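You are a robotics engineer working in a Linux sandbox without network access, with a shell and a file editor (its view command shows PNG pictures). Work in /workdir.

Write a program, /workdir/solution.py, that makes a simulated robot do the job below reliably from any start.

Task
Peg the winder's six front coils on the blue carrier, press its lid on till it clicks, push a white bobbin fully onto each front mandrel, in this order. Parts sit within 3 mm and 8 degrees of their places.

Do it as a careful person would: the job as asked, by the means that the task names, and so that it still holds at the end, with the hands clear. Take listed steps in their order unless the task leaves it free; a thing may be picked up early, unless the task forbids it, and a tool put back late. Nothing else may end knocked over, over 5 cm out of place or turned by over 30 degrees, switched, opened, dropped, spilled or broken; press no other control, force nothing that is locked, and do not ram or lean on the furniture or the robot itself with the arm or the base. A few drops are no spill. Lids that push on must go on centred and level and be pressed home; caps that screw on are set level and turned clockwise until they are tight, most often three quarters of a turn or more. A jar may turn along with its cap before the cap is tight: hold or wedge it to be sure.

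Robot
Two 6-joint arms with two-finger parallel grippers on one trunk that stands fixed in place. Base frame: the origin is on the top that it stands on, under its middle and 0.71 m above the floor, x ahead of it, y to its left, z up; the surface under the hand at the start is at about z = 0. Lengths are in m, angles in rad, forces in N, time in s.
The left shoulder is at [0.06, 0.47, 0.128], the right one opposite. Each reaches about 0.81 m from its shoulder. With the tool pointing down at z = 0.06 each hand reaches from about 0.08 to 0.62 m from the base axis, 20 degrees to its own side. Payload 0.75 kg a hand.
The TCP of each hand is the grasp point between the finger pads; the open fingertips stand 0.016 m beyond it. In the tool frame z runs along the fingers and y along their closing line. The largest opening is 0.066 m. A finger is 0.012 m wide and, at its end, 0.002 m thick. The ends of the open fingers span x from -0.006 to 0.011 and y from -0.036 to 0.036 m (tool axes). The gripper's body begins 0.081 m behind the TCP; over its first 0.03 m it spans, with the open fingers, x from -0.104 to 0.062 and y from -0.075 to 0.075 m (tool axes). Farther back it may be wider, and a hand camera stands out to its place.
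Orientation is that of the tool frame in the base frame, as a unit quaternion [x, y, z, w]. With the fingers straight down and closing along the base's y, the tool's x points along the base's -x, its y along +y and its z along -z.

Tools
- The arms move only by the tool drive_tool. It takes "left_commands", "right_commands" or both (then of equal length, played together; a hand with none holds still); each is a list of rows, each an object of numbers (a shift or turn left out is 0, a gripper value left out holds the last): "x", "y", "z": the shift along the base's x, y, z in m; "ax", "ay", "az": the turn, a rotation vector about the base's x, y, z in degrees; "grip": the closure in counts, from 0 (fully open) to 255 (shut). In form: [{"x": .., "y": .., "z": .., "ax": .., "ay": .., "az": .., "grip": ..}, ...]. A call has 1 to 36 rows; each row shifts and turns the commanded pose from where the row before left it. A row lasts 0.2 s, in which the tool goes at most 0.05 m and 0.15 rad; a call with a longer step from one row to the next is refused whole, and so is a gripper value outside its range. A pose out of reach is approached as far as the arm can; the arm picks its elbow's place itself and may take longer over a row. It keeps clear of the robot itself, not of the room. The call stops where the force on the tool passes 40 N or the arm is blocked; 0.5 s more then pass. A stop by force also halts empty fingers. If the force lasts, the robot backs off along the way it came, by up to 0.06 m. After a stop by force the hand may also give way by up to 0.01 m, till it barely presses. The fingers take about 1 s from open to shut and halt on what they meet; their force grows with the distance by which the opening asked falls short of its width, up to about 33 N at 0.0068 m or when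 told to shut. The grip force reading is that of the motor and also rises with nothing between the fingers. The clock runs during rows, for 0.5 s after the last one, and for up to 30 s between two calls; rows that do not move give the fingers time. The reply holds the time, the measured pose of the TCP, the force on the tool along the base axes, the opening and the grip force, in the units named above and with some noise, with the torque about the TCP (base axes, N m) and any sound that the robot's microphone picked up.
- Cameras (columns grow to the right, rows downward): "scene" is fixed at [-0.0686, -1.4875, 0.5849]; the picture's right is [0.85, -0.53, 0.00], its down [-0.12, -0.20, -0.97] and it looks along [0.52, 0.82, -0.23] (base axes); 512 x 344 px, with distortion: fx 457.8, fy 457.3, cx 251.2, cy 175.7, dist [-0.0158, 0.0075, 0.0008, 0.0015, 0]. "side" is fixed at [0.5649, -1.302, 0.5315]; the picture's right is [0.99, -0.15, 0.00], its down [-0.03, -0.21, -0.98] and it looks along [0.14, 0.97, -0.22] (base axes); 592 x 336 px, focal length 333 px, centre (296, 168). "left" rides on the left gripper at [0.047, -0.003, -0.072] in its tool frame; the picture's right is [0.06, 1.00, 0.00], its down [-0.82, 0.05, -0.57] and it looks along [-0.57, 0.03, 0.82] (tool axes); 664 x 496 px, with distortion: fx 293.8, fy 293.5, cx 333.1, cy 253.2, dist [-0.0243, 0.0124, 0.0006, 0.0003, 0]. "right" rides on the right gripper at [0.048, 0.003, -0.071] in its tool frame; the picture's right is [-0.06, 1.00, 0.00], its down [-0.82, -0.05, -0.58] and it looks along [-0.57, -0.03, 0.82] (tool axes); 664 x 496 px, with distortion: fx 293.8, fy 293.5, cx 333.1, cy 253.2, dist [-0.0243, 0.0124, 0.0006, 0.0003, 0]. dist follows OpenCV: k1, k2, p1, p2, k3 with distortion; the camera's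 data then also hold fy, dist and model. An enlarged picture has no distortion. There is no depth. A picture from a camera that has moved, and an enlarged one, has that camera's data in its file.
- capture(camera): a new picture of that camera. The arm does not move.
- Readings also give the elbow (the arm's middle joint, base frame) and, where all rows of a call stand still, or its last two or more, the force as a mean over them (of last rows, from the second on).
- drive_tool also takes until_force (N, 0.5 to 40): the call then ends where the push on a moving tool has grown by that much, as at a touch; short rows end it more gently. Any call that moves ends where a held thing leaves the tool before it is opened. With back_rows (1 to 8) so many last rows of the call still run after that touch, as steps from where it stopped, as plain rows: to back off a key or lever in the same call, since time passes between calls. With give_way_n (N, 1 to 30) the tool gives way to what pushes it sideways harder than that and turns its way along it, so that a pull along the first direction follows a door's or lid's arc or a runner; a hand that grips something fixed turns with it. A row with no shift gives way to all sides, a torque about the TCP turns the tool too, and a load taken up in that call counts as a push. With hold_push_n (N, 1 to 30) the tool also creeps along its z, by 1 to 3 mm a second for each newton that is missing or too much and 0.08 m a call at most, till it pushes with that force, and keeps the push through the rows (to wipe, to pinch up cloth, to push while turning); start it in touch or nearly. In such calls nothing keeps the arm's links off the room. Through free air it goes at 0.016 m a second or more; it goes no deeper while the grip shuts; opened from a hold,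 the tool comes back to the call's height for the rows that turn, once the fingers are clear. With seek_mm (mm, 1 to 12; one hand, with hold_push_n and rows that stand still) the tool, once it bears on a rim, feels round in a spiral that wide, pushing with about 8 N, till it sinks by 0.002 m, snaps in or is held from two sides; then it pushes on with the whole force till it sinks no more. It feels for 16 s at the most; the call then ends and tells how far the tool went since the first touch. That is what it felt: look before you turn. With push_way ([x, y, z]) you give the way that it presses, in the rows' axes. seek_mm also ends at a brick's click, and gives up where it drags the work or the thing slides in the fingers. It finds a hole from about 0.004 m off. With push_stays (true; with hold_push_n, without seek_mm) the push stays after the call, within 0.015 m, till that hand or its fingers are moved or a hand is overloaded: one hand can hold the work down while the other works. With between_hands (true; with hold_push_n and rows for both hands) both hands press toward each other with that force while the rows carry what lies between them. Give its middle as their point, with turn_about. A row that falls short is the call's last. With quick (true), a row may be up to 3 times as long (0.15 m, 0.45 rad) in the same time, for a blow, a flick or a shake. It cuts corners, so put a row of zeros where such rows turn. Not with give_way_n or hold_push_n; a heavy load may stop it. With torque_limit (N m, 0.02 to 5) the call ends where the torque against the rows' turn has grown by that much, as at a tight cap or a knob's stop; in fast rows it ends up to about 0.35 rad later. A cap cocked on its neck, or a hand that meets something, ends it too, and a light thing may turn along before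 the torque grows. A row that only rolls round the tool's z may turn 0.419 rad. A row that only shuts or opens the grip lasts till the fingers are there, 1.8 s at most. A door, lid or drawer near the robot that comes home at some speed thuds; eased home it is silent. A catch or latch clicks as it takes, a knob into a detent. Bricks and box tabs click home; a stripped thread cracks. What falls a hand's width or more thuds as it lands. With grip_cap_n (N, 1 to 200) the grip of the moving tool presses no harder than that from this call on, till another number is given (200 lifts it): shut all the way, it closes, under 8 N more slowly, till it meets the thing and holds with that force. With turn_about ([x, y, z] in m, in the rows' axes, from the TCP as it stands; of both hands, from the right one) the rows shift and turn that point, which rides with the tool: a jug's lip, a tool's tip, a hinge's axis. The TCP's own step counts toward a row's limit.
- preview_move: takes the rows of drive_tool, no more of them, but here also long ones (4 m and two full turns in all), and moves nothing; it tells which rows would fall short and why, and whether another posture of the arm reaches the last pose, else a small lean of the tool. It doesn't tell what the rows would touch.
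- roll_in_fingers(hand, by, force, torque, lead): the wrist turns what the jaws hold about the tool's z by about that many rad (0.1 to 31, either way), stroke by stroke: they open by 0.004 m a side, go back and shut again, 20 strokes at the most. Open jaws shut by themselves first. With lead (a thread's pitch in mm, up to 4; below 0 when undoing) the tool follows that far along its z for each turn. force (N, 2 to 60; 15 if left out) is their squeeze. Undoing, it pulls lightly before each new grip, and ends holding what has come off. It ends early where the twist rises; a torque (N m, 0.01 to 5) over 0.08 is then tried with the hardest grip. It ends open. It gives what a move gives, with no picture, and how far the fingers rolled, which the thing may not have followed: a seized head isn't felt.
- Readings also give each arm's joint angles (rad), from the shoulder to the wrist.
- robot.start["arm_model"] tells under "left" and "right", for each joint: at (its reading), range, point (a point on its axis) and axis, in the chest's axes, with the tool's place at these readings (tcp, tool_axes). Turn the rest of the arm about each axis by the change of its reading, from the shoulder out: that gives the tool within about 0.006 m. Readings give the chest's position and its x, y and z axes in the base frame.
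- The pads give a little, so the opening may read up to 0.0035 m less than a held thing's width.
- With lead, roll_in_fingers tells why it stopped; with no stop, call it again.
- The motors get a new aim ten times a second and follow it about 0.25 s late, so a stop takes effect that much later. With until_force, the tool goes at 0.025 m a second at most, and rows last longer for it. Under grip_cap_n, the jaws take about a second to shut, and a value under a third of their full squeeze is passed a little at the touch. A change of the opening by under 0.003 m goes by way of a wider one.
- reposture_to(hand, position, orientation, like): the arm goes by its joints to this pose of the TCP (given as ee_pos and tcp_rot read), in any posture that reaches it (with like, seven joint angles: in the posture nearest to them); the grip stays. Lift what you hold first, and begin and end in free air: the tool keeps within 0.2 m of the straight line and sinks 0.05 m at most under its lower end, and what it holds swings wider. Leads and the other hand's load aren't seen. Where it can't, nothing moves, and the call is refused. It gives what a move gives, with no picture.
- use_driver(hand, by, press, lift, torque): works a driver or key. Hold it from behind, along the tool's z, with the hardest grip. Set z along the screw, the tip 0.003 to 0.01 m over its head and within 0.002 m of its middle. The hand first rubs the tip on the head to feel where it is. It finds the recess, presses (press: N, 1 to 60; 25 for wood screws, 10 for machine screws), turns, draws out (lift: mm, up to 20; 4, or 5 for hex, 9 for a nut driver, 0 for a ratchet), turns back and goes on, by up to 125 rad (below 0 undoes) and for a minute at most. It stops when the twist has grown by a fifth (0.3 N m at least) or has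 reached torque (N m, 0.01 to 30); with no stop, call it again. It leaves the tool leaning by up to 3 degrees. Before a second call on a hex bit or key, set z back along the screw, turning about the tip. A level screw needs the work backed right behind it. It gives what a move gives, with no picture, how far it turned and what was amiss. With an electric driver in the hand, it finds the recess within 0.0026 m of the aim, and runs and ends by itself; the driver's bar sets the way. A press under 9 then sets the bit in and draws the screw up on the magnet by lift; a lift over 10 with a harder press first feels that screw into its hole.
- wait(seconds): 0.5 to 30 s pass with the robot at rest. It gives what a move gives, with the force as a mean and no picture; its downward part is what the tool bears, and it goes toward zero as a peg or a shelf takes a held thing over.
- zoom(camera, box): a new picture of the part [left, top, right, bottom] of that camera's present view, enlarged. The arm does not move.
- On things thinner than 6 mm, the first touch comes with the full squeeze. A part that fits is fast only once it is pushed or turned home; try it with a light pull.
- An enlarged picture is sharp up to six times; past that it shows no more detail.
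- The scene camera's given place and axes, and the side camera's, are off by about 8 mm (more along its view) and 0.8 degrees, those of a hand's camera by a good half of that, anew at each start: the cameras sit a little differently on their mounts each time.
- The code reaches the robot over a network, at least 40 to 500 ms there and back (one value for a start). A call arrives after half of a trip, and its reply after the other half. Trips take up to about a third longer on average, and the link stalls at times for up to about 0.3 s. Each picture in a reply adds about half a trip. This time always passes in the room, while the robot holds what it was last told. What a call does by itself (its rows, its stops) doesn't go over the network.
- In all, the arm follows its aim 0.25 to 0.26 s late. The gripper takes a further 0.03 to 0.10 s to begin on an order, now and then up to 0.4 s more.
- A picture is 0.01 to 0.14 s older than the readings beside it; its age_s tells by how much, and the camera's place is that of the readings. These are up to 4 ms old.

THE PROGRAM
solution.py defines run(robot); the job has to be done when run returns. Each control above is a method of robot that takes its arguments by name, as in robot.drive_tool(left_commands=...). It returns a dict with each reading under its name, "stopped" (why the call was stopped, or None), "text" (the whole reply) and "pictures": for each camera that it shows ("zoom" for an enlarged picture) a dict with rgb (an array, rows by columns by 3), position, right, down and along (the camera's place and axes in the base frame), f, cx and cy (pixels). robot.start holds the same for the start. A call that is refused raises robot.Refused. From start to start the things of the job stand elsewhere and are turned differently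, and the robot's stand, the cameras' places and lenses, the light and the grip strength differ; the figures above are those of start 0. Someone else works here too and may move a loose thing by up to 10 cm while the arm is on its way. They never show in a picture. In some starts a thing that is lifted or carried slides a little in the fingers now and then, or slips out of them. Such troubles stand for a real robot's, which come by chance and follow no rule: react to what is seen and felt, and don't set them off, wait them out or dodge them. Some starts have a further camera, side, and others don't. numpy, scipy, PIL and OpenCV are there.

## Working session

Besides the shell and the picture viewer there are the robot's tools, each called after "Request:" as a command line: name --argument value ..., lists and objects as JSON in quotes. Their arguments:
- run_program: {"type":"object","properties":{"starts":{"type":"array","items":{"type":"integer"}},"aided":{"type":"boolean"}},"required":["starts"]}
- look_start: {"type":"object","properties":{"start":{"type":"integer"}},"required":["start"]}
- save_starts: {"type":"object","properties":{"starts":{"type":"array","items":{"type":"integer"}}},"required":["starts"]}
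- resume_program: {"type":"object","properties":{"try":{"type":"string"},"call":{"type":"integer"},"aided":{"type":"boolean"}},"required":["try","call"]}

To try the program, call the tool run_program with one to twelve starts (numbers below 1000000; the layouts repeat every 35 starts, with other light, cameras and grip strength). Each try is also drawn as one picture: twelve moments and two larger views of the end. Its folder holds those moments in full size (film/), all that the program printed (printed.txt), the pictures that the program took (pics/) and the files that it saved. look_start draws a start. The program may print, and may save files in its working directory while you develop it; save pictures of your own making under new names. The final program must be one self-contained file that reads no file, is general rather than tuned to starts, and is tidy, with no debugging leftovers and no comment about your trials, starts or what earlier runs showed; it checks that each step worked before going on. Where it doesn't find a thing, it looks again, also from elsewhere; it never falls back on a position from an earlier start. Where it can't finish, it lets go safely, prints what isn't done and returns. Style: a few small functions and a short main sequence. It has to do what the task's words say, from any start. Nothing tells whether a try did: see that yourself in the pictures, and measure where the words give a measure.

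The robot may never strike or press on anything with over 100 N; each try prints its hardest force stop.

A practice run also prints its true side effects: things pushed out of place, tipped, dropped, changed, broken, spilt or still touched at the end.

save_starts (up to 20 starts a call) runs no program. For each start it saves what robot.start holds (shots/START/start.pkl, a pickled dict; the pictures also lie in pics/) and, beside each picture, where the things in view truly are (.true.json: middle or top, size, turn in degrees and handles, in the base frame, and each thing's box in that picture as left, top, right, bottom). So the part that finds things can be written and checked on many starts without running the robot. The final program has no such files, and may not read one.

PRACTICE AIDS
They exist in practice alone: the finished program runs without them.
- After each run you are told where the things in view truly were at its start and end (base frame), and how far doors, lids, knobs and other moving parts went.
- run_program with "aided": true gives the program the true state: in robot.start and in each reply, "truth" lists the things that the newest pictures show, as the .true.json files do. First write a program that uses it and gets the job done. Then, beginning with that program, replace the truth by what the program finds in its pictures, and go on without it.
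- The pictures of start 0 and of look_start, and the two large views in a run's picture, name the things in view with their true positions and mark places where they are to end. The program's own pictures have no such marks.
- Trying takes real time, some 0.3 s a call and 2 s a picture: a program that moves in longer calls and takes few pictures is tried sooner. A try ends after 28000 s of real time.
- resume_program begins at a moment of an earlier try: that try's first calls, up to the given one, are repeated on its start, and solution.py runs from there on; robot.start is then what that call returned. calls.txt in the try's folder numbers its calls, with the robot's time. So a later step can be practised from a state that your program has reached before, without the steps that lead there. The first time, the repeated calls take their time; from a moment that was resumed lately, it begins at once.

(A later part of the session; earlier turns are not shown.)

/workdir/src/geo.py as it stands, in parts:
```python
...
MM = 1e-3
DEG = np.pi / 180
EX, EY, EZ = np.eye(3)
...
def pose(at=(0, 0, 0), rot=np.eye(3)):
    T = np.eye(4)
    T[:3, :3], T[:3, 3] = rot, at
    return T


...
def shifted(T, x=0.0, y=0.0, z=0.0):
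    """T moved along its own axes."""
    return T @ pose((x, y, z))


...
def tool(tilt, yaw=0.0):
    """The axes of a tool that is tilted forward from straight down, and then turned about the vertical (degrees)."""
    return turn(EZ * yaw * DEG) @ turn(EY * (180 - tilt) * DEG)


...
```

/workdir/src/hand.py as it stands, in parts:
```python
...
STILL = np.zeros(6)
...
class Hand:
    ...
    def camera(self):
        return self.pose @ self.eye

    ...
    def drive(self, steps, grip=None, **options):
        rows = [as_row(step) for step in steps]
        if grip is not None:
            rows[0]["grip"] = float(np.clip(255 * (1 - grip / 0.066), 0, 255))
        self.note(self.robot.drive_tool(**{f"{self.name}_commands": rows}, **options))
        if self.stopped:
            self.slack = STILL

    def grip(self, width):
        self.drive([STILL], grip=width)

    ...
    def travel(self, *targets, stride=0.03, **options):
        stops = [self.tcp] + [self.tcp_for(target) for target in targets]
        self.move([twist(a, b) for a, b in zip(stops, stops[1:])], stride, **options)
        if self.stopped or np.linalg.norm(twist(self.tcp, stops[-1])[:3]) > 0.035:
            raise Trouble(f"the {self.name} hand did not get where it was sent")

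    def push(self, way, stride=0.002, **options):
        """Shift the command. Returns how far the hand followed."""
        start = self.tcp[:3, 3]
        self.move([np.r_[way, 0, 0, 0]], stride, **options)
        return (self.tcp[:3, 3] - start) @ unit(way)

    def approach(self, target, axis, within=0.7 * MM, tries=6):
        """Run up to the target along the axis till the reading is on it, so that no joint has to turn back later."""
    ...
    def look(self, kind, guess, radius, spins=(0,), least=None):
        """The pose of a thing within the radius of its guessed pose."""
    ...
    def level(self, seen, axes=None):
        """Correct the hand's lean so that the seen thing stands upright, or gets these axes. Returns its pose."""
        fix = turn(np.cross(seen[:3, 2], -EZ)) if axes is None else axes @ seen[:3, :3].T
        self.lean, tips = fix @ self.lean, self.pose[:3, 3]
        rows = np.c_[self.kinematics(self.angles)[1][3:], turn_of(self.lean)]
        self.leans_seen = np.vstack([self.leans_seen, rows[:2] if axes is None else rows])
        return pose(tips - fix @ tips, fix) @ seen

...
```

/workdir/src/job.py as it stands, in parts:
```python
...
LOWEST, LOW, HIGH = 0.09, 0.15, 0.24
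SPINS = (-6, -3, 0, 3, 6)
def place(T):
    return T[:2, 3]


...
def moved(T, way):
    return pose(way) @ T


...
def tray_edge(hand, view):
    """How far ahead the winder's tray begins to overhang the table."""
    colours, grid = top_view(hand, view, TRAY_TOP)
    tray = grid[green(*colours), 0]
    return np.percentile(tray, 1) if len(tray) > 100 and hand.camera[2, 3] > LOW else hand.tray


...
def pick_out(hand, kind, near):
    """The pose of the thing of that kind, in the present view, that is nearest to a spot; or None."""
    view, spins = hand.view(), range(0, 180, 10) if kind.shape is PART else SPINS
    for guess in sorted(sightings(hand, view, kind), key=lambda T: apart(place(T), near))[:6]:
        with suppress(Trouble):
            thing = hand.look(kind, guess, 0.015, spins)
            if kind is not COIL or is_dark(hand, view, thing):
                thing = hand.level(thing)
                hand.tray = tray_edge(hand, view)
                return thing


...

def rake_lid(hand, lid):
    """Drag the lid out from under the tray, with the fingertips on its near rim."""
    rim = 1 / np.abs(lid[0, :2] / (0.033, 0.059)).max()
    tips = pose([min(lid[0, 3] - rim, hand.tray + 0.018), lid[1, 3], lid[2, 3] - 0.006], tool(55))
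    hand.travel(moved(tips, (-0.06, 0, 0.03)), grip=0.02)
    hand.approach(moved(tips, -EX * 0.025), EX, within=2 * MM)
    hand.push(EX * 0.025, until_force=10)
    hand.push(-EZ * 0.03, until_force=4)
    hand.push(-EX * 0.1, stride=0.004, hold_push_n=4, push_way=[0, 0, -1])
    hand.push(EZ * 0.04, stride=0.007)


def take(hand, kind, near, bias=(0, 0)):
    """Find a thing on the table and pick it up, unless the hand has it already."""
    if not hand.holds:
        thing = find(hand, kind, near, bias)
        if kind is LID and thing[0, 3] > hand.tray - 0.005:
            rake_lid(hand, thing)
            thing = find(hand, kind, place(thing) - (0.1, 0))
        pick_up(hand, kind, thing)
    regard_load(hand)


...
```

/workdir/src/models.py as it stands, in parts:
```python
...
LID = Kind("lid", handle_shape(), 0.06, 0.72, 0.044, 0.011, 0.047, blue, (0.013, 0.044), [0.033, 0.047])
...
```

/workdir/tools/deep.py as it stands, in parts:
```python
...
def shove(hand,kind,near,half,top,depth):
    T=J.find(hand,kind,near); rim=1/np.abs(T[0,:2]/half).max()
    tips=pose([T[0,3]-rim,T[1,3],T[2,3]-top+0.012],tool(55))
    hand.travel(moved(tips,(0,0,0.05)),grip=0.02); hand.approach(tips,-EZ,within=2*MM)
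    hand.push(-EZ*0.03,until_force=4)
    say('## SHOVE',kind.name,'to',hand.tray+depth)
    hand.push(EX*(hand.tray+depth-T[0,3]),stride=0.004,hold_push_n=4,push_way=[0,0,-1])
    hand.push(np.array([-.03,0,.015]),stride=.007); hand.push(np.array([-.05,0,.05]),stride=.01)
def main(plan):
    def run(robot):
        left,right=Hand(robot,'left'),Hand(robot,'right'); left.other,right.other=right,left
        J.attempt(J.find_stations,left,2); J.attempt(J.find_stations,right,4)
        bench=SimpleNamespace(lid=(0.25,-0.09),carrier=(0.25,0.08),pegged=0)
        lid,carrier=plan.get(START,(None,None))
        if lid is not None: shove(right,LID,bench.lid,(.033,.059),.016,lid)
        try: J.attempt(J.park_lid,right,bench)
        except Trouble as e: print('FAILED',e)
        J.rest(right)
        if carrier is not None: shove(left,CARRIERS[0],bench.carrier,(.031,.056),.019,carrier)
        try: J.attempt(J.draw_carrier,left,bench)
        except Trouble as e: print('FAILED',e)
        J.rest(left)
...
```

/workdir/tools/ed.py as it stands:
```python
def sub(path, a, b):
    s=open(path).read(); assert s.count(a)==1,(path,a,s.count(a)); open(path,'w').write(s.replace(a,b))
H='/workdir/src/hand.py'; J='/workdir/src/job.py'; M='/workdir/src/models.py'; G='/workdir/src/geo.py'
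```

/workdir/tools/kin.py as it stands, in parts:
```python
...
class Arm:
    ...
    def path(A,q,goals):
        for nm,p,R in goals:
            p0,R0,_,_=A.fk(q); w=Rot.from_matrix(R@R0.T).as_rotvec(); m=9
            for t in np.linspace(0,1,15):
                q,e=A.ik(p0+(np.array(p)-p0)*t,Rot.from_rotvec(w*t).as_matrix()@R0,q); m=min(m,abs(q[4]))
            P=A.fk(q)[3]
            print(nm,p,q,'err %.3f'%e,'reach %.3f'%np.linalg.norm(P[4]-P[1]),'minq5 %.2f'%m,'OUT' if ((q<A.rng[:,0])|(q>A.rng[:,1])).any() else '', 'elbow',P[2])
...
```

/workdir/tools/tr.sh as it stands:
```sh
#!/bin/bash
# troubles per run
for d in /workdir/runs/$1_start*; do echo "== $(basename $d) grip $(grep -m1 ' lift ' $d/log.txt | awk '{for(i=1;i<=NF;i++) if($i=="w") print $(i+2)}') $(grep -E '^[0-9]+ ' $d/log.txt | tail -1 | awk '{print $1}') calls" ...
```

```bash
cd /workdir && python - <<'E'
import sys,re; sys.path.insert(0,'tools')
from ed import *
s=open(J).read()
a=s.index('def rake_lid'); b=s.index('def take(')
s=s[:a]+'''def rake_lid(hand, lid):
    """Drag the lid out from under the tray, with the fingertips on its top."""
    inside, press = 1 / np.abs(lid[0, :2] / (0.026, 0.05)).max(), dict(hold_push_n=4, push_way=[0, 0, -1])
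    over = lambda T: pose([min(T[0, 3] - inside, hand.tray + 0.018), T[1, 3], T[2, 3] - 0.006], tool(55))
    hand.travel(moved(over(lid), (-0.045, 0, 0.02)), grip=0.045)
    lid = hand.look(LID, lid, 0.02, SPINS, least=0.6)
    hand.approach(moved(over(lid), -EX * 0.025), EX, within=2 * MM)
    hand.push(EX * 0.027, until_force=10)
    hand.drive([STILL] * 10, **press)
    hand.push(-EX * 0.1, stride=0.004, **press)
    hand.push(EZ * 0.04, stride=0.007)


'''+s[b:]
open(J,'w').write(s)
sub(J,'hand.tray - 0.005:\n            rake','hand.tray - 0.012:\n            rake')
sub(J,'''if len(tray) > 100 and hand.camera[2, 3] > LOW else hand.tray''','''if len(tray) > 100 else hand.tray''')
sub(J,'''                thing = hand.level(thing)
                hand.tray = tray_edge(hand, view)
                return thing
''','''                if hand.camera[2, 3] > LOW:
                    thing = hand.level(thing)
                    hand.tray = tray_edge(hand, view)
                return thing
''')
E
cat > solution.py <<'E'
import sys; sys.path.insert(0,'/workdir/tools')
from deep import *
run=main({61:(.055,None),59:(.045,None),50:(.02,None),66:(.03,None),69:(.03,None),64:(.0,.05)})
E
```

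```text
(no output)
```

Request:
run_program --starts '[61,59,50,66,69,64]'

```text
start 61: the program ran to its end; ended at 571 s after 390 calls; force stops 0; side effects: none; picture: runs/041_start61/film.png
truly, at the start (base frame, m): blue coil carrier middle [0.241, 0.089, 0.013], turned -85.0 degrees; wound coil middle [0.448, 0.124, 0.227], turned -90.0 degrees; wound coil middle [0.448, 0.024, 0.227], turned -90.0 degrees; wound coil middle [0.448, -0.076, 0.227], turned -90.0 degrees; wound coil middle [0.448, -0.176, 0.227], turned -90.0 degrees; wound coil middle [0.448, -0.276, 0.227], turned -90.0 degrees; wound coil middle [0.448, -0.376, 0.227], turned -90.0 degrees; clear carrier lid middle [0.291, -0.074, 0.024], turned -84.0 degrees; wound coil middle [0.685, 0.124, 0.297], turned -90.0 degrees; wound coil middle [0.685, 0.024, 0.297], turned -90.0 degrees; wound coil middle [0.685, -0.076, 0.297], turned -90.0 degrees; wound coil middle [0.685, -0.176, 0.297], turned -90.0 degrees; wound coil middle [0.685, -0.276, 0.297], turned -90.0 degrees; wound coil middle [0.685, -0.376, 0.297], turned -90.0 degrees; white bobbin middle [0.308, -0.342, 0.019], turned -99.0 degrees; white bobbin middle [0.302, -0.385, 0.019], turned -99.0 degrees
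truly, at the end (base frame, m): blue coil carrier middle [0.201, 0.003, 0.013], turned -91.0 degrees; wound coil middle [0.448, 0.124, 0.227], turned -90.0 degrees; wound coil middle [0.448, 0.024, 0.227], turned -90.0 degrees; wound coil middle [0.448, -0.076, 0.227], turned -90.0 degrees; wound coil middle [0.448, -0.176, 0.227], turned -90.0 degrees; wound coil middle [0.448, -0.276, 0.227], turned -90.0 degrees; wound coil middle [0.448, -0.376, 0.227], turned -90.0 degrees; clear carrier lid middle [0.383, -0.076, 0.024], turned -90.0 degrees; wound coil middle [0.685, 0.124, 0.297], turned -90.0 degrees; wound coil middle [0.685, 0.024, 0.297], turned -90.0 degrees; wound coil middle [0.685, -0.076, 0.297], turned -90.0 degrees; wound coil middle [0.685, -0.176, 0.297], turned -90.0 degrees; wound coil middle [0.685, -0.276, 0.297], turned -90.0 degrees; wound coil middle [0.685, -0.376, 0.297], turned -90.0 degrees; white bobbin middle [0.308, -0.342, 0.019], turned -99.0 degrees; white bobbin middle [0.302, -0.385, 0.019], turned -99.0 degrees

start 59: the program ran to its end; ended at 335 s after 221 calls; force stops 0; side effects: none; picture: runs/041_start59/film.png
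truly, at the start (base frame, m): blue coil carrier middle [0.298, 0.087, 0.013], turned -96.0 degrees; wound coil middle [0.448, 0.124, 0.227], turned -90.0 degrees; wound coil middle [0.448, 0.024, 0.227], turned -90.0 degrees; wound coil middle [0.448, -0.076, 0.227], turned -90.0 degrees; wound coil middle [0.448, -0.176, 0.227], turned -90.0 degrees; wound coil middle [0.448, -0.276, 0.227], turned -90.0 degrees; wound coil middle [0.448, -0.376, 0.227], turned -90.0 degrees; clear carrier lid middle [0.272, -0.082, 0.024], turned -93.0 degrees; wound coil middle [0.685, 0.124, 0.297], turned -90.0 degrees; wound coil middle [0.685, 0.024, 0.297], turned -90.0 degrees; wound coil middle [0.685, -0.076, 0.297], turned -90.0 degrees; wound coil middle [0.685, -0.176, 0.297], turned -90.0 degrees; wound coil middle [0.685, -0.276, 0.297], turned -90.0 degrees; wound coil middle [0.685, -0.376, 0.297], turned -90.0 degrees; white bobbin middle [0.279, -0.34, 0.019], turned -75.0 degrees; white bobbin middle [0.29, -0.382, 0.019], turned -75.0 degrees
truly, at the end (base frame, m): blue coil carrier middle [0.206, 0.007, 0.013], turned -91.0 degrees; wound coil middle [0.448, 0.124, 0.227], turned -90.0 degrees; wound coil middle [0.448, 0.024, 0.227], turned -90.0 degrees; wound coil middle [0.448, -0.076, 0.227], turned -90.0 degrees; wound coil middle [0.448, -0.176, 0.227], turned -90.0 degrees; wound coil middle [0.448, -0.276, 0.227], turned -90.0 degrees; wound coil middle [0.448, -0.376, 0.227], turned -90.0 degrees; clear carrier lid middle [0.371, -0.089, 0.024], turned -95.0 degrees; wound coil middle [0.685, 0.124, 0.297], turned -90.0 degrees; wound coil middle [0.685, 0.024, 0.297], turned -90.0 degrees; wound coil middle [0.685, -0.076, 0.297], turned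 -90.0 degrees; wound coil middle [0.685, -0.176, 0.297], turned -90.0 degrees; wound coil middle [0.685, -0.276, 0.297], turned -90.0 degrees; wound coil middle [0.685, -0.376, 0.297], turned -90.0 degrees; white bobbin middle [0.279, -0.34, 0.019], turned -75.0 degrees; white bobbin middle [0.29, -0.382, 0.019], turned -75.0 degrees

start 50: the program ran to its end; ended at 129 s after 73 calls; force stops 0; side effects: none; picture: runs/041_start50/film.png
truly, at the start (base frame, m): blue coil carrier middle [0.27, 0.086, 0.013], turned -87.0 degrees; wound coil middle [0.398, 0.124, 0.227], turned -90.0 degrees; wound coil middle [0.398, 0.024, 0.227], turned -90.0 degrees; wound coil middle [0.398, -0.076, 0.227], turned -90.0 degrees; wound coil middle [0.398, -0.176, 0.227], turned -90.0 degrees; wound coil middle [0.398, -0.276, 0.227], turned -90.0 degrees; wound coil middle [0.398, -0.376, 0.227], turned -90.0 degrees; clear carrier lid middle [0.225, -0.083, 0.024], turned -85.0 degrees; wound coil middle [0.635, 0.124, 0.297], turned -90.0 degrees; wound coil middle [0.635, 0.024, 0.297], turned -90.0 degrees; wound coil middle [0.635, -0.076, 0.297], turned -90.0 degrees; wound coil middle [0.635, -0.176, 0.297], turned -90.0 degrees; wound coil middle [0.635, -0.276, 0.297], turned -90.0 degrees; wound coil middle [0.635, -0.376, 0.297], turned -90.0 degrees; white bobbin middle [0.225, -0.342, 0.019], turned -68.0 degrees; white bobbin middle [0.242, -0.383, 0.019], turned -68.0 degrees
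truly, at the end (base frame, m): blue coil carrier middle [0.202, 0.008, 0.013], turned -91.0 degrees; wound coil middle [0.398, 0.124, 0.227], turned -90.0 degrees; wound coil middle [0.398, 0.024, 0.227], turned -90.0 degrees; wound coil middle [0.398, -0.076, 0.227], turned -90.0 degrees; wound coil middle [0.398, -0.176, 0.227], turned -90.0 degrees; wound coil middle [0.398, -0.276, 0.227], turned -90.0 degrees; wound coil middle [0.398, -0.376, 0.227], turned -90.0 degrees; clear carrier lid middle [0.081, -0.196, 0.024], turned -90.0 degrees; wound coil middle [0.635, 0.124, 0.297], turned -90.0 degrees; wound coil middle [0.635, 0.024, 0.297], turned -90.0 degrees; wound coil middle [0.635, -0.076, 0.297], turned -90.0 degrees; wound coil middle [0.635, -0.176, 0.297], turned -90.0 degrees; wound coil middle [0.635, -0.276, 0.297], turned -90.0 degrees; wound coil middle [0.635, -0.376, 0.297], turned -90.0 degrees; white bobbin middle [0.225, -0.342, 0.019], turned -68.0 degrees; white bobbin middle [0.242, -0.383, 0.019], turned -68.0 degrees

start 66: the program ran to its end; ended at 415 s after 322 calls; force stops 0; side effects: none; picture: runs/041_start66/film.png
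truly, at the start (base frame, m): blue coil carrier middle [0.246, 0.018, 0.013], turned -93.0 degrees; wound coil middle [0.398, 0.074, 0.227], turned -90.0 degrees; wound coil middle [0.398, -0.026, 0.227], turned -90.0 degrees; wound coil middle [0.398, -0.126, 0.227], turned -90.0 degrees; wound coil middle [0.398, -0.226, 0.227], turned -90.0 degrees; wound coil middle [0.398, -0.326, 0.227], turned -90.0 degrees; wound coil middle [0.398, -0.426, 0.227], turned -90.0 degrees; clear carrier lid middle [0.213, -0.123, 0.024], turned 175.0 degrees; wound coil middle [0.635, -0.026, 0.297], turned -90.0 degrees; wound coil middle [0.635, -0.126, 0.297], turned -90.0 degrees; wound coil middle [0.635, -0.226, 0.297], turned -90.0 degrees; wound coil middle [0.635, -0.326, 0.297], turned -90.0 degrees; wound coil middle [0.635, -0.426, 0.297], turned -90.0 degrees; white bobbin middle [0.221, -0.371, 0.019], turned -72.0 degrees; white bobbin middle [0.235, -0.413, 0.019], turned -72.0 degrees; white bobbin middle [0.248, -0.455, 0.019], turned -72.0 degrees
truly, at the end (base frame, m): blue coil carrier middle [0.198, 0.007, 0.013], turned -88.0 degrees; wound coil middle [0.398, 0.074, 0.227], turned -90.0 degrees; wound coil middle [0.398, -0.026, 0.227], turned -90.0 degrees; wound coil middle [0.398, -0.126, 0.227], turned -90.0 degrees; wound coil middle [0.398, -0.226, 0.227], turned -90.0 degrees; wound coil middle [0.398, -0.326, 0.227], turned -90.0 degrees; wound coil middle [0.398, -0.426, 0.227], turned -90.0 degrees; clear carrier lid middle [0.318, -0.129, 0.024], turned 176.0 degrees; wound coil middle [0.635, -0.026, 0.297], turned -90.0 degrees; wound coil middle [0.635, -0.126, 0.297], turned -90.0 degrees; wound coil middle [0.635, -0.226, 0.297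], turned -90.0 degrees; wound coil middle [0.635, -0.326, 0.297], turned -90.0 degrees; wound coil middle [0.635, -0.426, 0.297], turned -90.0 degrees; white bobbin middle [0.221, -0.371, 0.019], turned -72.0 degrees; white bobbin middle [0.235, -0.413, 0.019], turned -72.0 degrees; white bobbin middle [0.248, -0.455, 0.019], turned -72.0 degrees

start 69: the program ran to its end; ended at 546 s after 503 calls; force stops 0; side effects: none; picture: runs/041_start69/film.png
truly, at the start (base frame, m): blue coil carrier middle [0.255, 0.098, 0.013], turned -89.0 degrees; wound coil middle [0.398, 0.124, 0.227], turned -90.0 degrees; wound coil middle [0.398, 0.024, 0.227], turned -90.0 degrees; wound coil middle [0.398, -0.076, 0.227], turned -90.0 degrees; wound coil middle [0.398, -0.176, 0.227], turned -90.0 degrees; wound coil middle [0.398, -0.276, 0.227], turned -90.0 degrees; wound coil middle [0.398, -0.376, 0.227], turned -90.0 degrees; clear carrier lid middle [0.243, -0.086, 0.024], turned -155.0 degrees; wound coil middle [0.635, 0.024, 0.297], turned -90.0 degrees; wound coil middle [0.635, -0.076, 0.297], turned -90.0 degrees; wound coil middle [0.635, -0.176, 0.297], turned -90.0 degrees; wound coil middle [0.635, -0.276, 0.297], turned -90.0 degrees; wound coil middle [0.635, -0.376, 0.297], turned -90.0 degrees; white bobbin middle [0.242, -0.342, 0.019], turned -67.0 degrees; white bobbin middle [0.259, -0.383, 0.019], turned -67.0 degrees; white bobbin middle [0.277, -0.423, 0.019], turned -67.0 degrees
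truly, at the end (base frame, m): blue coil carrier middle [0.215, 0.016, 0.013], turned -89.0 degrees; wound coil middle [0.398, 0.124, 0.227], turned -90.0 degrees; wound coil middle [0.398, 0.024, 0.227], turned -90.0 degrees; wound coil middle [0.398, -0.076, 0.227], turned -90.0 degrees; wound coil middle [0.398, -0.176, 0.227], turned -90.0 degrees; wound coil middle [0.398, -0.276, 0.227], turned -90.0 degrees; wound coil middle [0.398, -0.376, 0.227], turned -90.0 degrees; clear carrier lid middle [0.317, -0.083, 0.024], turned -158.0 degrees; wound coil middle [0.635, 0.024, 0.297], turned -90.0 degrees; wound coil middle [0.635, -0.076, 0.297], turned -90.0 degrees; wound coil middle [0.635, -0.176, 0.297], turned -90.0 degrees; wound coil middle [0.635, -0.276, 0.297], turned -90.0 degrees; wound coil middle [0.635, -0.376, 0.297], turned -90.0 degrees; white bobbin middle [0.242, -0.342, 0.019], turned -67.0 degrees; white bobbin middle [0.259, -0.383, 0.019], turned -67.0 degrees; white bobbin middle [0.277, -0.423, 0.019], turned -67.0 degrees

start 64: the program ran to its end; ended at 144 s after 83 calls; force stops 0; side effects: none; picture: runs/041_start64/film.png
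truly, at the start (base frame, m): blue coil carrier middle [0.288, 0.087, 0.013], turned -96.0 degrees; wound coil middle [0.448, 0.124, 0.227], turned -90.0 degrees; wound coil middle [0.448, 0.024, 0.227], turned -90.0 degrees; wound coil middle [0.448, -0.076, 0.227], turned -90.0 degrees; wound coil middle [0.448, -0.176, 0.227], turned -90.0 degrees; wound coil middle [0.448, -0.276, 0.227], turned -90.0 degrees; wound coil middle [0.448, -0.376, 0.227], turned -90.0 degrees; clear carrier lid middle [0.224, -0.08, 0.024], turned -91.0 degrees; wound coil middle [0.685, 0.124, 0.297], turned -90.0 degrees; wound coil middle [0.685, 0.024, 0.297], turned -90.0 degrees; wound coil middle [0.685, -0.076, 0.297], turned -90.0 degrees; wound coil middle [0.685, -0.176, 0.297], turned -90.0 degrees; wound coil middle [0.685, -0.276, 0.297], turned -90.0 degrees; wound coil middle [0.685, -0.376, 0.297], turned -90.0 degrees; white bobbin middle [0.285, -0.367, 0.019], turned -115.0 degrees; white bobbin middle [0.266, -0.407, 0.019], turned -115.0 degrees
truly, at the end (base frame, m): blue coil carrier middle [0.205, 0.002, 0.013], turned -91.0 degrees; wound coil middle [0.448, 0.124, 0.227], turned -90.0 degrees; wound coil middle [0.448, 0.024, 0.227], turned -90.0 degrees; wound coil middle [0.448, -0.076, 0.227], turned -90.0 degrees; wound coil middle [0.448, -0.176, 0.227], turned -90.0 degrees; wound coil middle [0.448, -0.276, 0.227], turned -90.0 degrees; wound coil middle [0.448, -0.376, 0.227], turned -90.0 degrees; clear carrier lid middle [0.114, -0.195, 0.024], turned -87.0 degrees; wound coil middle [0.685, 0.124, 0.297], turned -90.0 degrees; wound coil middle [0.685, 0.024, 0.297], turned -90.0 degrees; wound coil middle [0.685, -0.076, 0.297], turned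 -90.0 degrees; wound coil middle [0.685, -0.176, 0.297], turned -90.0 degrees; wound coil middle [0.685, -0.276, 0.297], turned -90.0 degrees; wound coil middle [0.685, -0.376, 0.297], turned -90.0 degrees; white bobbin middle [0.285, -0.367, 0.019], turned -115.0 degrees; white bobbin middle [0.266, -0.407, 0.019], turned -115.0 degrees
```

```bash
cd /workdir; tools/tr.sh 041 200 12; for s in 61 50 66; do grep -A14 "> rake_lid" runs/041_start$s/log.txt | head -18 | sed 's/^ *//' | cut -c1-130; echo; done
```

```text
== 041_start50 grip 31.2 73 calls
== 041_start59 grip  221 calls
at 55 in lean_for : the lid lies out of reach | 
at 91 in lean_for : the lid lies out of reach | 
at 116 in lean_for : the lid lies out of reach | 
at 140 in lean_for : the lid lies out of reach | 
at 162 in lean_for : the lid lies out of reach | 
at 198 in lean_for : the lid lies out of reach | 
== 041_start61 grip  390 calls
at 78 in lean_for : the lid lies out of reach | 
at 137 in lean_for : the lid lies out of reach | 
at 196 in lean_for : the lid lies out of reach | 
at 254 in lean_for : the lid lies out of reach | 
at 313 in lean_for : the lid lies out of reach | 
at 372 in lean_for : the lid lies out of reach | 
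== 041_start64 grip 33.0 83 calls
== 041_start66 grip  322 calls
at 83 in lean_for : the lid lies out of reach | 
at 120 in find : the lid was not found | 
at 162 in lean_for : the lid lies out of reach | 
at 198 in find : the lid was not found | 
at 235 in find : the lid was not found | 
at 303 in lean_for : the lid lies out of reach | 
== 041_start69 grip  503 calls
at 95 in lean_for : the lid lies out of reach | 
at 174 in lean_for : the lid lies out of reach | 
at 242 in lean_for : the lid lies out of reach | 
at 316 in lean_for : the lid lies out of reach | 
at 392 in lean_for : the lid lies out of reach | 
at 470 in lean_for : the lid lies out of reach | 
at 481 in grab : the carrier was not seen | 
> rake_lid r call 46
47 rake_lid r t 78.7 [301.5 -65.5  78.8] F [-0.4 -3.8  0.7] w 44.7 0.0  
look v009 lid sh 0.90 [ 0.9 -0.3  0.6  0.9 -0.8  1.4] at [384.4 -66.4  53. ]
49 approach r t 81.7 [321.8 -66.1  58.8] F [-0.1 -3.7  0.3] w 44.7 0.1  
approach 1 calls, miss [-0.8  0.7 -0.2 -0.2 -0.  -0.3]
50 rake_lid r t 85.3 [348.3 -66.7  57.9] F [-1.3 -3.9  1.3] w 44.7 0.0  
51 rake_lid r t 88.2 [350.3 -63.3  52.8] F [-0.9 -2.2  4.9] w 44.7 0.1  
52 rake_lid r t 94.2 [268.  -70.3  22.3] F [7.1 1.4 6.7] w 44.7 0.0  
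53 rake_lid r t 96.3 [250.4 -66.3  46.5] F [ 0.6  0.1 -2.5] w 44.7 0.1  
> find r lid call 53
54 hover r t 98.9 [278.5 -63.6 162.7] F [-3.5 -5.3 -1.3] w 44.7 0.0  
sightings []
56 hover r t 101.3 [164.2 -62.4 258.4] F [-0.1 -0.5 -2.4] w 44.7 0.1  
sightings []
58 hover r t 103.4 [278.  -64.8 253.2] F [-2.6 -5.2 -2.1] w 44.7 0.2  
--
> rake_lid r call 105
106 rake_lid r t 160.2 [303.6 -65.   80.2] F [-1.6 -4.1  0.5] w 45.0 0.1  

> rake_lid r call 25
26 rake_lid r t 47.0 [219.3 -88.7  67.3] F [1.1 1.2 1.2] w 45.1 0.1  
look v009 lid sh 0.81 [ -1.    1.4 -10.5   2.   -2.2   0.7] at [305.9 -86.7  51. ]
28 approach r t 49.6 [244.3 -86.7  55.6] F [-0.9  3.5 -1.6] w 45.1 0.0  
approach 1 calls, miss [ 0.2 -0.   1.2  0.5  0.  -0.1]
29 rake_lid r t 53.2 [270.4 -86.4  55.6] F [-1.3 -4.   1.2] w 45.1 0.0  
30 rake_lid r t 55.9 [272.5 -83.   50.6] F [-0.3 -1.4  4.9] w 45.1 0.1  
31 rake_lid r t 61.9 [184.  -89.   20.4] F [ 5.4 -4.9  6.6] w 45.1 0.3  
32 rake_lid r t 63.8 [172.8 -84.8  55.4] F [ 0.6 -0.6 -2. ] w 45.1 0.0  
> find r lid call 32
33 hover r t 66.4 [207.3 -87.5 161.3] F [-1.7 -4.9 -1.7] w 45.1 0.0  
sightings [(302, -85)]
look v010 lid sh 0.96 [-0.9 -1.3  2.5  0.3 -5.2 -1.6] at [302.9 -86.3  44.5]
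tray 0.296
36 hover r t 68.8 [232.3 -85.7 165.5] F [2.3 5.  0.4] w 45.1 0.1  

> rake_lid r call 61
62 rake_lid r t 90.3 [ 210.9 -102.4   79.6] F [-0.9 -3.2  0.9] w 45.1 0.1  
look v015 lid sh 0.84 [ 2.5 13.7 -1.1 -3.3 -0.5 -1. ] at [ 303.4 -102.6   56.1]
64 approach r t 93.2 [ 215.7 -105.1   60.3] F [-0.4  2.3 -2.1] w 45.1 0.1  
approach 1 calls, miss [ 1.1 -1.6 -0.1  0.2 -0.1 -0.3]
65 rake_lid r t 96.8 [ 241.6 -104.1   59.9] F [-0.8 -3.3  0.5] w 45.1 0.1  
66 rake_lid r t 99.5 [243.5 -99.7  52.3] F [-0.3 -1.9  5.2] w 45.1 0.1  
67 rake_lid r t 105.5 [ 154.2 -105.3   20.3] F [ 5.3 -4.1  5.2] w 44.6 0.1  
68 rake_lid r t 107.5 [ 144.1 -103.    55.9] F [ 1.  -0.6 -1.7] w 45.2 0.1  
> find r lid call 68
69 hover r t 110.0 [218.8 -99.  162.1] F [-1.3 -3.4 -1.7] w 45.2 0.1  
sightings []
71 hover r t 112.0 [165.8 -97.9 256.6] F [ 0.6  1.2 -1.5] w 45.2 0.0  
sightings [(322, -126)]
look v016 lid sh 0.59 [  0.    8.3 -27.    2.6   1.9  -0.5] at [ 313.9 -125.7   74. ]
--
> rake_lid r call 128
129 rake_lid r t 171.5 [ 205.8 -108.4   81.1] F [0.2 0.5 0.8] w 45.2 0.1  
```

```bash
cd /workdir && python - <<'E'
import sys,re; sys.path.insert(0,'tools')
from ed import *
s=open(J).read()
a=s.index('def rake_lid'); b=s.index('def take(')
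s=s[:a]+'''def draw_lid(hand, lid):
    """Slide the lid out from under the tray by its handle, with the hand nearly level."""
    axes = tool(70, np.clip((np.arctan2(-lid[0, 1], lid[1, 1]) / DEG + 45) % 90 - 45, -20, 20))
    before = lambda T, back: shifted(pose(T[:3, 3] - EZ * 0.008, axes), z=-back)
    hand.travel(before(lid, 0.075), grip=0.058)
    lid = hand.look(LID, lid, 0.02, SPINS, least=0.6)
    hand.approach(before(lid, 0.03), axes[:, 2], within=1.5 * MM)
    hand.push(axes[:, 2] * 0.036, until_force=10)
    hand.grip(0)
    hand.push(-EX * 0.09, stride=0.008)
    hand.grip(0.058)
    hand.push(-axes[:, 2] * 0.045, stride=0.007)


'''+s[b:]
s=s.replace('rake_lid','draw_lid').replace('place(thing) - (0.1, 0)','place(thing) - (0.09, 0)')
open(J,'w').write(s)
E
sed -i 's/hand.push(EX\*(hand.tray+depth-T\[0,3\])/hand.push(EX*(hand.tray+depth-T[0,3]+0.02)/' tools/deep.py
sed -i 's/        try: J.attempt(J.park_lid,right,bench)/        try: J.park_lid(right,bench)/' tools/deep.py
cat > solution.py <<'E'
import sys; sys.path.insert(0,'/workdir/tools')
from deep import *
run=main({61:(.035,None),59:(.025,None),72:(.02,None),66:(.03,None),69:(.03,None),57:(.01,None)})
E
```

```text
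(no output)
```

Request:
run_program --starts '[61,59,72,66,69,57]'

```text
start 61: the program ran to its end; ended at 167 s after 95 calls; force stops 0; side effects: none; picture: runs/042_start61/film.png
truly, at the start (base frame, m): blue coil carrier middle [0.241, 0.089, 0.013], turned -85.0 degrees; wound coil middle [0.448, 0.124, 0.227], turned -90.0 degrees; wound coil middle [0.448, 0.024, 0.227], turned -90.0 degrees; wound coil middle [0.448, -0.076, 0.227], turned -90.0 degrees; wound coil middle [0.448, -0.176, 0.227], turned -90.0 degrees; wound coil middle [0.448, -0.276, 0.227], turned -90.0 degrees; wound coil middle [0.448, -0.376, 0.227], turned -90.0 degrees; clear carrier lid middle [0.291, -0.074, 0.024], turned -84.0 degrees; wound coil middle [0.685, 0.124, 0.297], turned -90.0 degrees; wound coil middle [0.685, 0.024, 0.297], turned -90.0 degrees; wound coil middle [0.685, -0.076, 0.297], turned -90.0 degrees; wound coil middle [0.685, -0.176, 0.297], turned -90.0 degrees; wound coil middle [0.685, -0.276, 0.297], turned -90.0 degrees; wound coil middle [0.685, -0.376, 0.297], turned -90.0 degrees; white bobbin middle [0.308, -0.342, 0.019], turned -99.0 degrees; white bobbin middle [0.302, -0.385, 0.019], turned -99.0 degrees
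truly, at the end (base frame, m): blue coil carrier middle [0.201, 0.001, 0.013], turned -91.0 degrees; wound coil middle [0.448, 0.124, 0.227], turned -90.0 degrees; wound coil middle [0.448, 0.024, 0.227], turned -90.0 degrees; wound coil middle [0.448, -0.076, 0.227], turned -90.0 degrees; wound coil middle [0.448, -0.176, 0.227], turned -90.0 degrees; wound coil middle [0.448, -0.276, 0.227], turned -90.0 degrees; wound coil middle [0.448, -0.376, 0.227], turned -90.0 degrees; clear carrier lid middle [0.093, -0.201, 0.024], turned -91.0 degrees; wound coil middle [0.685, 0.124, 0.297], turned -90.0 degrees; wound coil middle [0.685, 0.024, 0.297], turned -90.0 degrees; wound coil middle [0.685, -0.076, 0.297], turned -90.0 degrees; wound coil middle [0.685, -0.176, 0.297], turned -90.0 degrees; wound coil middle [0.685, -0.276, 0.297], turned -90.0 degrees; wound coil middle [0.685, -0.376, 0.297], turned -90.0 degrees; white bobbin middle [0.308, -0.342, 0.019], turned -99.0 degrees; white bobbin middle [0.302, -0.385, 0.019], turned -99.0 degrees

start 59: the program ran to its end; ended at 128 s after 73 calls; force stops 0; side effects: none; picture: runs/042_start59/film.png
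truly, at the start (base frame, m): blue coil carrier middle [0.298, 0.087, 0.013], turned -96.0 degrees; wound coil middle [0.448, 0.124, 0.227], turned -90.0 degrees; wound coil middle [0.448, 0.024, 0.227], turned -90.0 degrees; wound coil middle [0.448, -0.076, 0.227], turned -90.0 degrees; wound coil middle [0.448, -0.176, 0.227], turned -90.0 degrees; wound coil middle [0.448, -0.276, 0.227], turned -90.0 degrees; wound coil middle [0.448, -0.376, 0.227], turned -90.0 degrees; clear carrier lid middle [0.272, -0.082, 0.024], turned -93.0 degrees; wound coil middle [0.685, 0.124, 0.297], turned -90.0 degrees; wound coil middle [0.685, 0.024, 0.297], turned -90.0 degrees; wound coil middle [0.685, -0.076, 0.297], turned -90.0 degrees; wound coil middle [0.685, -0.176, 0.297], turned -90.0 degrees; wound coil middle [0.685, -0.276, 0.297], turned -90.0 degrees; wound coil middle [0.685, -0.376, 0.297], turned -90.0 degrees; white bobbin middle [0.279, -0.34, 0.019], turned -75.0 degrees; white bobbin middle [0.29, -0.382, 0.019], turned -75.0 degrees
truly, at the end (base frame, m): blue coil carrier middle [0.204, 0.007, 0.013], turned -91.0 degrees; wound coil middle [0.448, 0.124, 0.227], turned -90.0 degrees; wound coil middle [0.448, 0.024, 0.227], turned -90.0 degrees; wound coil middle [0.448, -0.076, 0.227], turned -90.0 degrees; wound coil middle [0.448, -0.176, 0.227], turned -90.0 degrees; wound coil middle [0.448, -0.276, 0.227], turned -90.0 degrees; wound coil middle [0.448, -0.376, 0.227], turned -90.0 degrees; clear carrier lid middle [0.091, -0.195, 0.024], turned -90.0 degrees; wound coil middle [0.685, 0.124, 0.297], turned -90.0 degrees; wound coil middle [0.685, 0.024, 0.297], turned -90.0 degrees; wound coil middle [0.685, -0.076, 0.297], turned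 -90.0 degrees; wound coil middle [0.685, -0.176, 0.297], turned -90.0 degrees; wound coil middle [0.685, -0.276, 0.297], turned -90.0 degrees; wound coil middle [0.685, -0.376, 0.297], turned -90.0 degrees; white bobbin middle [0.279, -0.34, 0.019], turned -75.0 degrees; white bobbin middle [0.29, -0.382, 0.019], turned -75.0 degrees

start 72: the program ran to its end; ended at 132 s after 75 calls; force stops 0; side effects: none; picture: runs/042_start72/film.png
truly, at the start (base frame, m): blue coil carrier middle [0.241, 0.098, 0.013], turned -96.0 degrees; wound coil middle [0.448, 0.124, 0.227], turned -90.0 degrees; wound coil middle [0.448, 0.024, 0.227], turned -90.0 degrees; wound coil middle [0.448, -0.076, 0.227], turned -90.0 degrees; wound coil middle [0.448, -0.176, 0.227], turned -90.0 degrees; wound coil middle [0.448, -0.276, 0.227], turned -90.0 degrees; wound coil middle [0.448, -0.376, 0.227], turned -90.0 degrees; clear carrier lid middle [0.296, -0.074, 0.024], turned -115.0 degrees; wound coil middle [0.685, 0.124, 0.297], turned -90.0 degrees; wound coil middle [0.685, 0.024, 0.297], turned -90.0 degrees; wound coil middle [0.685, -0.076, 0.297], turned -90.0 degrees; wound coil middle [0.685, -0.176, 0.297], turned -90.0 degrees; wound coil middle [0.685, -0.276, 0.297], turned -90.0 degrees; wound coil middle [0.685, -0.376, 0.297], turned -90.0 degrees; white bobbin middle [0.295, -0.351, 0.019], turned -105.0 degrees; white bobbin middle [0.284, -0.393, 0.019], turned -105.0 degrees
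truly, at the end (base frame, m): blue coil carrier middle [0.201, 0.0, 0.013], turned -89.0 degrees; wound coil middle [0.448, 0.124, 0.227], turned -90.0 degrees; wound coil middle [0.448, 0.024, 0.227], turned -90.0 degrees; wound coil middle [0.448, -0.076, 0.227], turned -90.0 degrees; wound coil middle [0.448, -0.176, 0.227], turned -90.0 degrees; wound coil middle [0.448, -0.276, 0.227], turned -90.0 degrees; wound coil middle [0.448, -0.376, 0.227], turned -90.0 degrees; clear carrier lid middle [0.099, -0.205, 0.024], turned -90.0 degrees; wound coil middle [0.685, 0.124, 0.297], turned -90.0 degrees; wound coil middle [0.685, 0.024, 0.297], turned -90.0 degrees; wound coil middle [0.685, -0.076, 0.297], turned -90.0 degrees; wound coil middle [0.685, -0.176, 0.297], turned -90.0 degrees; wound coil middle [0.685, -0.276, 0.297], turned -90.0 degrees; wound coil middle [0.685, -0.376, 0.297], turned -90.0 degrees; white bobbin middle [0.295, -0.351, 0.019], turned -105.0 degrees; white bobbin middle [0.284, -0.393, 0.019], turned -105.0 degrees

start 66: the program ran to its end; ended at 167 s after 106 calls; force stops 0; side effects: none; picture: runs/042_start66/film.png
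truly, at the start (base frame, m): blue coil carrier middle [0.246, 0.018, 0.013], turned -93.0 degrees; wound coil middle [0.398, 0.074, 0.227], turned -90.0 degrees; wound coil middle [0.398, -0.026, 0.227], turned -90.0 degrees; wound coil middle [0.398, -0.126, 0.227], turned -90.0 degrees; wound coil middle [0.398, -0.226, 0.227], turned -90.0 degrees; wound coil middle [0.398, -0.326, 0.227], turned -90.0 degrees; wound coil middle [0.398, -0.426, 0.227], turned -90.0 degrees; clear carrier lid middle [0.213, -0.123, 0.024], turned 175.0 degrees; wound coil middle [0.635, -0.026, 0.297], turned -90.0 degrees; wound coil middle [0.635, -0.126, 0.297], turned -90.0 degrees; wound coil middle [0.635, -0.226, 0.297], turned -90.0 degrees; wound coil middle [0.635, -0.326, 0.297], turned -90.0 degrees; wound coil middle [0.635, -0.426, 0.297], turned -90.0 degrees; white bobbin middle [0.221, -0.371, 0.019], turned -72.0 degrees; white bobbin middle [0.235, -0.413, 0.019], turned -72.0 degrees; white bobbin middle [0.248, -0.455, 0.019], turned -72.0 degrees
truly, at the end (base frame, m): blue coil carrier middle [0.2, 0.008, 0.013], turned -87.0 degrees; wound coil middle [0.398, 0.074, 0.227], turned -90.0 degrees; wound coil middle [0.398, -0.026, 0.227], turned -90.0 degrees; wound coil middle [0.398, -0.126, 0.227], turned -90.0 degrees; wound coil middle [0.398, -0.226, 0.227], turned -90.0 degrees; wound coil middle [0.398, -0.326, 0.227], turned -90.0 degrees; wound coil middle [0.398, -0.426, 0.227], turned -90.0 degrees; clear carrier lid middle [0.101, -0.219, 0.024], turned 89.0 degrees; wound coil middle [0.635, -0.026, 0.297], turned -90.0 degrees; wound coil middle [0.635, -0.126, 0.297], turned -90.0 degrees; wound coil middle [0.635, -0.226, 0.297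], turned -90.0 degrees; wound coil middle [0.635, -0.326, 0.297], turned -90.0 degrees; wound coil middle [0.635, -0.426, 0.297], turned -90.0 degrees; white bobbin middle [0.221, -0.371, 0.019], turned -72.0 degrees; white bobbin middle [0.235, -0.413, 0.019], turned -72.0 degrees; white bobbin middle [0.248, -0.455, 0.019], turned -72.0 degrees

start 69: the program ran to its end; ended at 145 s after 99 calls; force stops 0; side effects: none; picture: runs/042_start69/film.png
truly, at the start (base frame, m): blue coil carrier middle [0.255, 0.098, 0.013], turned -89.0 degrees; wound coil middle [0.398, 0.124, 0.227], turned -90.0 degrees; wound coil middle [0.398, 0.024, 0.227], turned -90.0 degrees; wound coil middle [0.398, -0.076, 0.227], turned -90.0 degrees; wound coil middle [0.398, -0.176, 0.227], turned -90.0 degrees; wound coil middle [0.398, -0.276, 0.227], turned -90.0 degrees; wound coil middle [0.398, -0.376, 0.227], turned -90.0 degrees; clear carrier lid middle [0.243, -0.086, 0.024], turned -155.0 degrees; wound coil middle [0.635, 0.024, 0.297], turned -90.0 degrees; wound coil middle [0.635, -0.076, 0.297], turned -90.0 degrees; wound coil middle [0.635, -0.176, 0.297], turned -90.0 degrees; wound coil middle [0.635, -0.276, 0.297], turned -90.0 degrees; wound coil middle [0.635, -0.376, 0.297], turned -90.0 degrees; white bobbin middle [0.242, -0.342, 0.019], turned -67.0 degrees; white bobbin middle [0.259, -0.383, 0.019], turned -67.0 degrees; white bobbin middle [0.277, -0.423, 0.019], turned -67.0 degrees
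truly, at the end (base frame, m): blue coil carrier middle [0.199, 0.005, 0.013], turned -91.0 degrees; wound coil middle [0.398, 0.124, 0.227], turned -90.0 degrees; wound coil middle [0.398, 0.024, 0.227], turned -90.0 degrees; wound coil middle [0.398, -0.076, 0.227], turned -90.0 degrees; wound coil middle [0.398, -0.176, 0.227], turned -90.0 degrees; wound coil middle [0.398, -0.276, 0.227], turned -90.0 degrees; wound coil middle [0.398, -0.376, 0.227], turned -90.0 degrees; clear carrier lid middle [0.108, -0.195, 0.024], turned 96.0 degrees; wound coil middle [0.635, 0.024, 0.297], turned -90.0 degrees; wound coil middle [0.635, -0.076, 0.297], turned -90.0 degrees; wound coil middle [0.635, -0.176, 0.297], turned -90.0 degrees; wound coil middle [0.635, -0.276, 0.297], turned -90.0 degrees; wound coil middle [0.635, -0.376, 0.297], turned -90.0 degrees; white bobbin middle [0.242, -0.342, 0.019], turned -67.0 degrees; white bobbin middle [0.259, -0.383, 0.019], turned -67.0 degrees; white bobbin middle [0.277, -0.423, 0.019], turned -67.0 degrees

start 57: the program ran to its end; ended at 142 s after 79 calls; force stops 1, the hardest at 40 N; side effects: none; picture: runs/042_start57/film.png
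truly, at the start (base frame, m): blue coil carrier middle [0.291, 0.103, 0.013], turned -93.0 degrees; wound coil middle [0.448, 0.124, 0.227], turned -90.0 degrees; wound coil middle [0.448, 0.024, 0.227], turned -90.0 degrees; wound coil middle [0.448, -0.076, 0.227], turned -90.0 degrees; wound coil middle [0.448, -0.176, 0.227], turned -90.0 degrees; wound coil middle [0.448, -0.276, 0.227], turned -90.0 degrees; wound coil middle [0.448, -0.376, 0.227], turned -90.0 degrees; clear carrier lid middle [0.237, -0.062, 0.024], turned -102.0 degrees; wound coil middle [0.685, 0.124, 0.297], turned -90.0 degrees; wound coil middle [0.685, 0.024, 0.297], turned -90.0 degrees; wound coil middle [0.685, -0.076, 0.297], turned -90.0 degrees; wound coil middle [0.685, -0.176, 0.297], turned -90.0 degrees; wound coil middle [0.685, -0.276, 0.297], turned -90.0 degrees; wound coil middle [0.685, -0.376, 0.297], turned -90.0 degrees; white bobbin middle [0.288, -0.325, 0.019], turned -72.0 degrees; white bobbin middle [0.302, -0.366, 0.019], turned -72.0 degrees
truly, at the end (base frame, m): blue coil carrier middle [0.196, 0.002, 0.013], turned -89.0 degrees; wound coil middle [0.448, 0.124, 0.227], turned -90.0 degrees; wound coil middle [0.448, 0.024, 0.227], turned -90.0 degrees; wound coil middle [0.448, -0.076, 0.227], turned -90.0 degrees; wound coil middle [0.448, -0.176, 0.227], turned -90.0 degrees; wound coil middle [0.448, -0.276, 0.227], turned -90.0 degrees; wound coil middle [0.448, -0.376, 0.227], turned -90.0 degrees; clear carrier lid middle [0.084, -0.197, 0.024], turned 86.0 degrees; wound coil middle [0.685, 0.124, 0.297], turned -90.0 degrees; wound coil middle [0.685, 0.024, 0.297], turned -90.0 degrees; wound coil middle [0.685, -0.076, 0.297], turned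 -90.0 degrees; wound coil middle [0.685, -0.176, 0.297], turned -90.0 degrees; wound coil middle [0.685, -0.276, 0.297], turned -90.0 degrees; wound coil middle [0.685, -0.376, 0.297], turned -90.0 degrees; white bobbin middle [0.288, -0.325, 0.019], turned -72.0 degrees; white bobbin middle [0.302, -0.366, 0.019], turned -72.0 degrees
```

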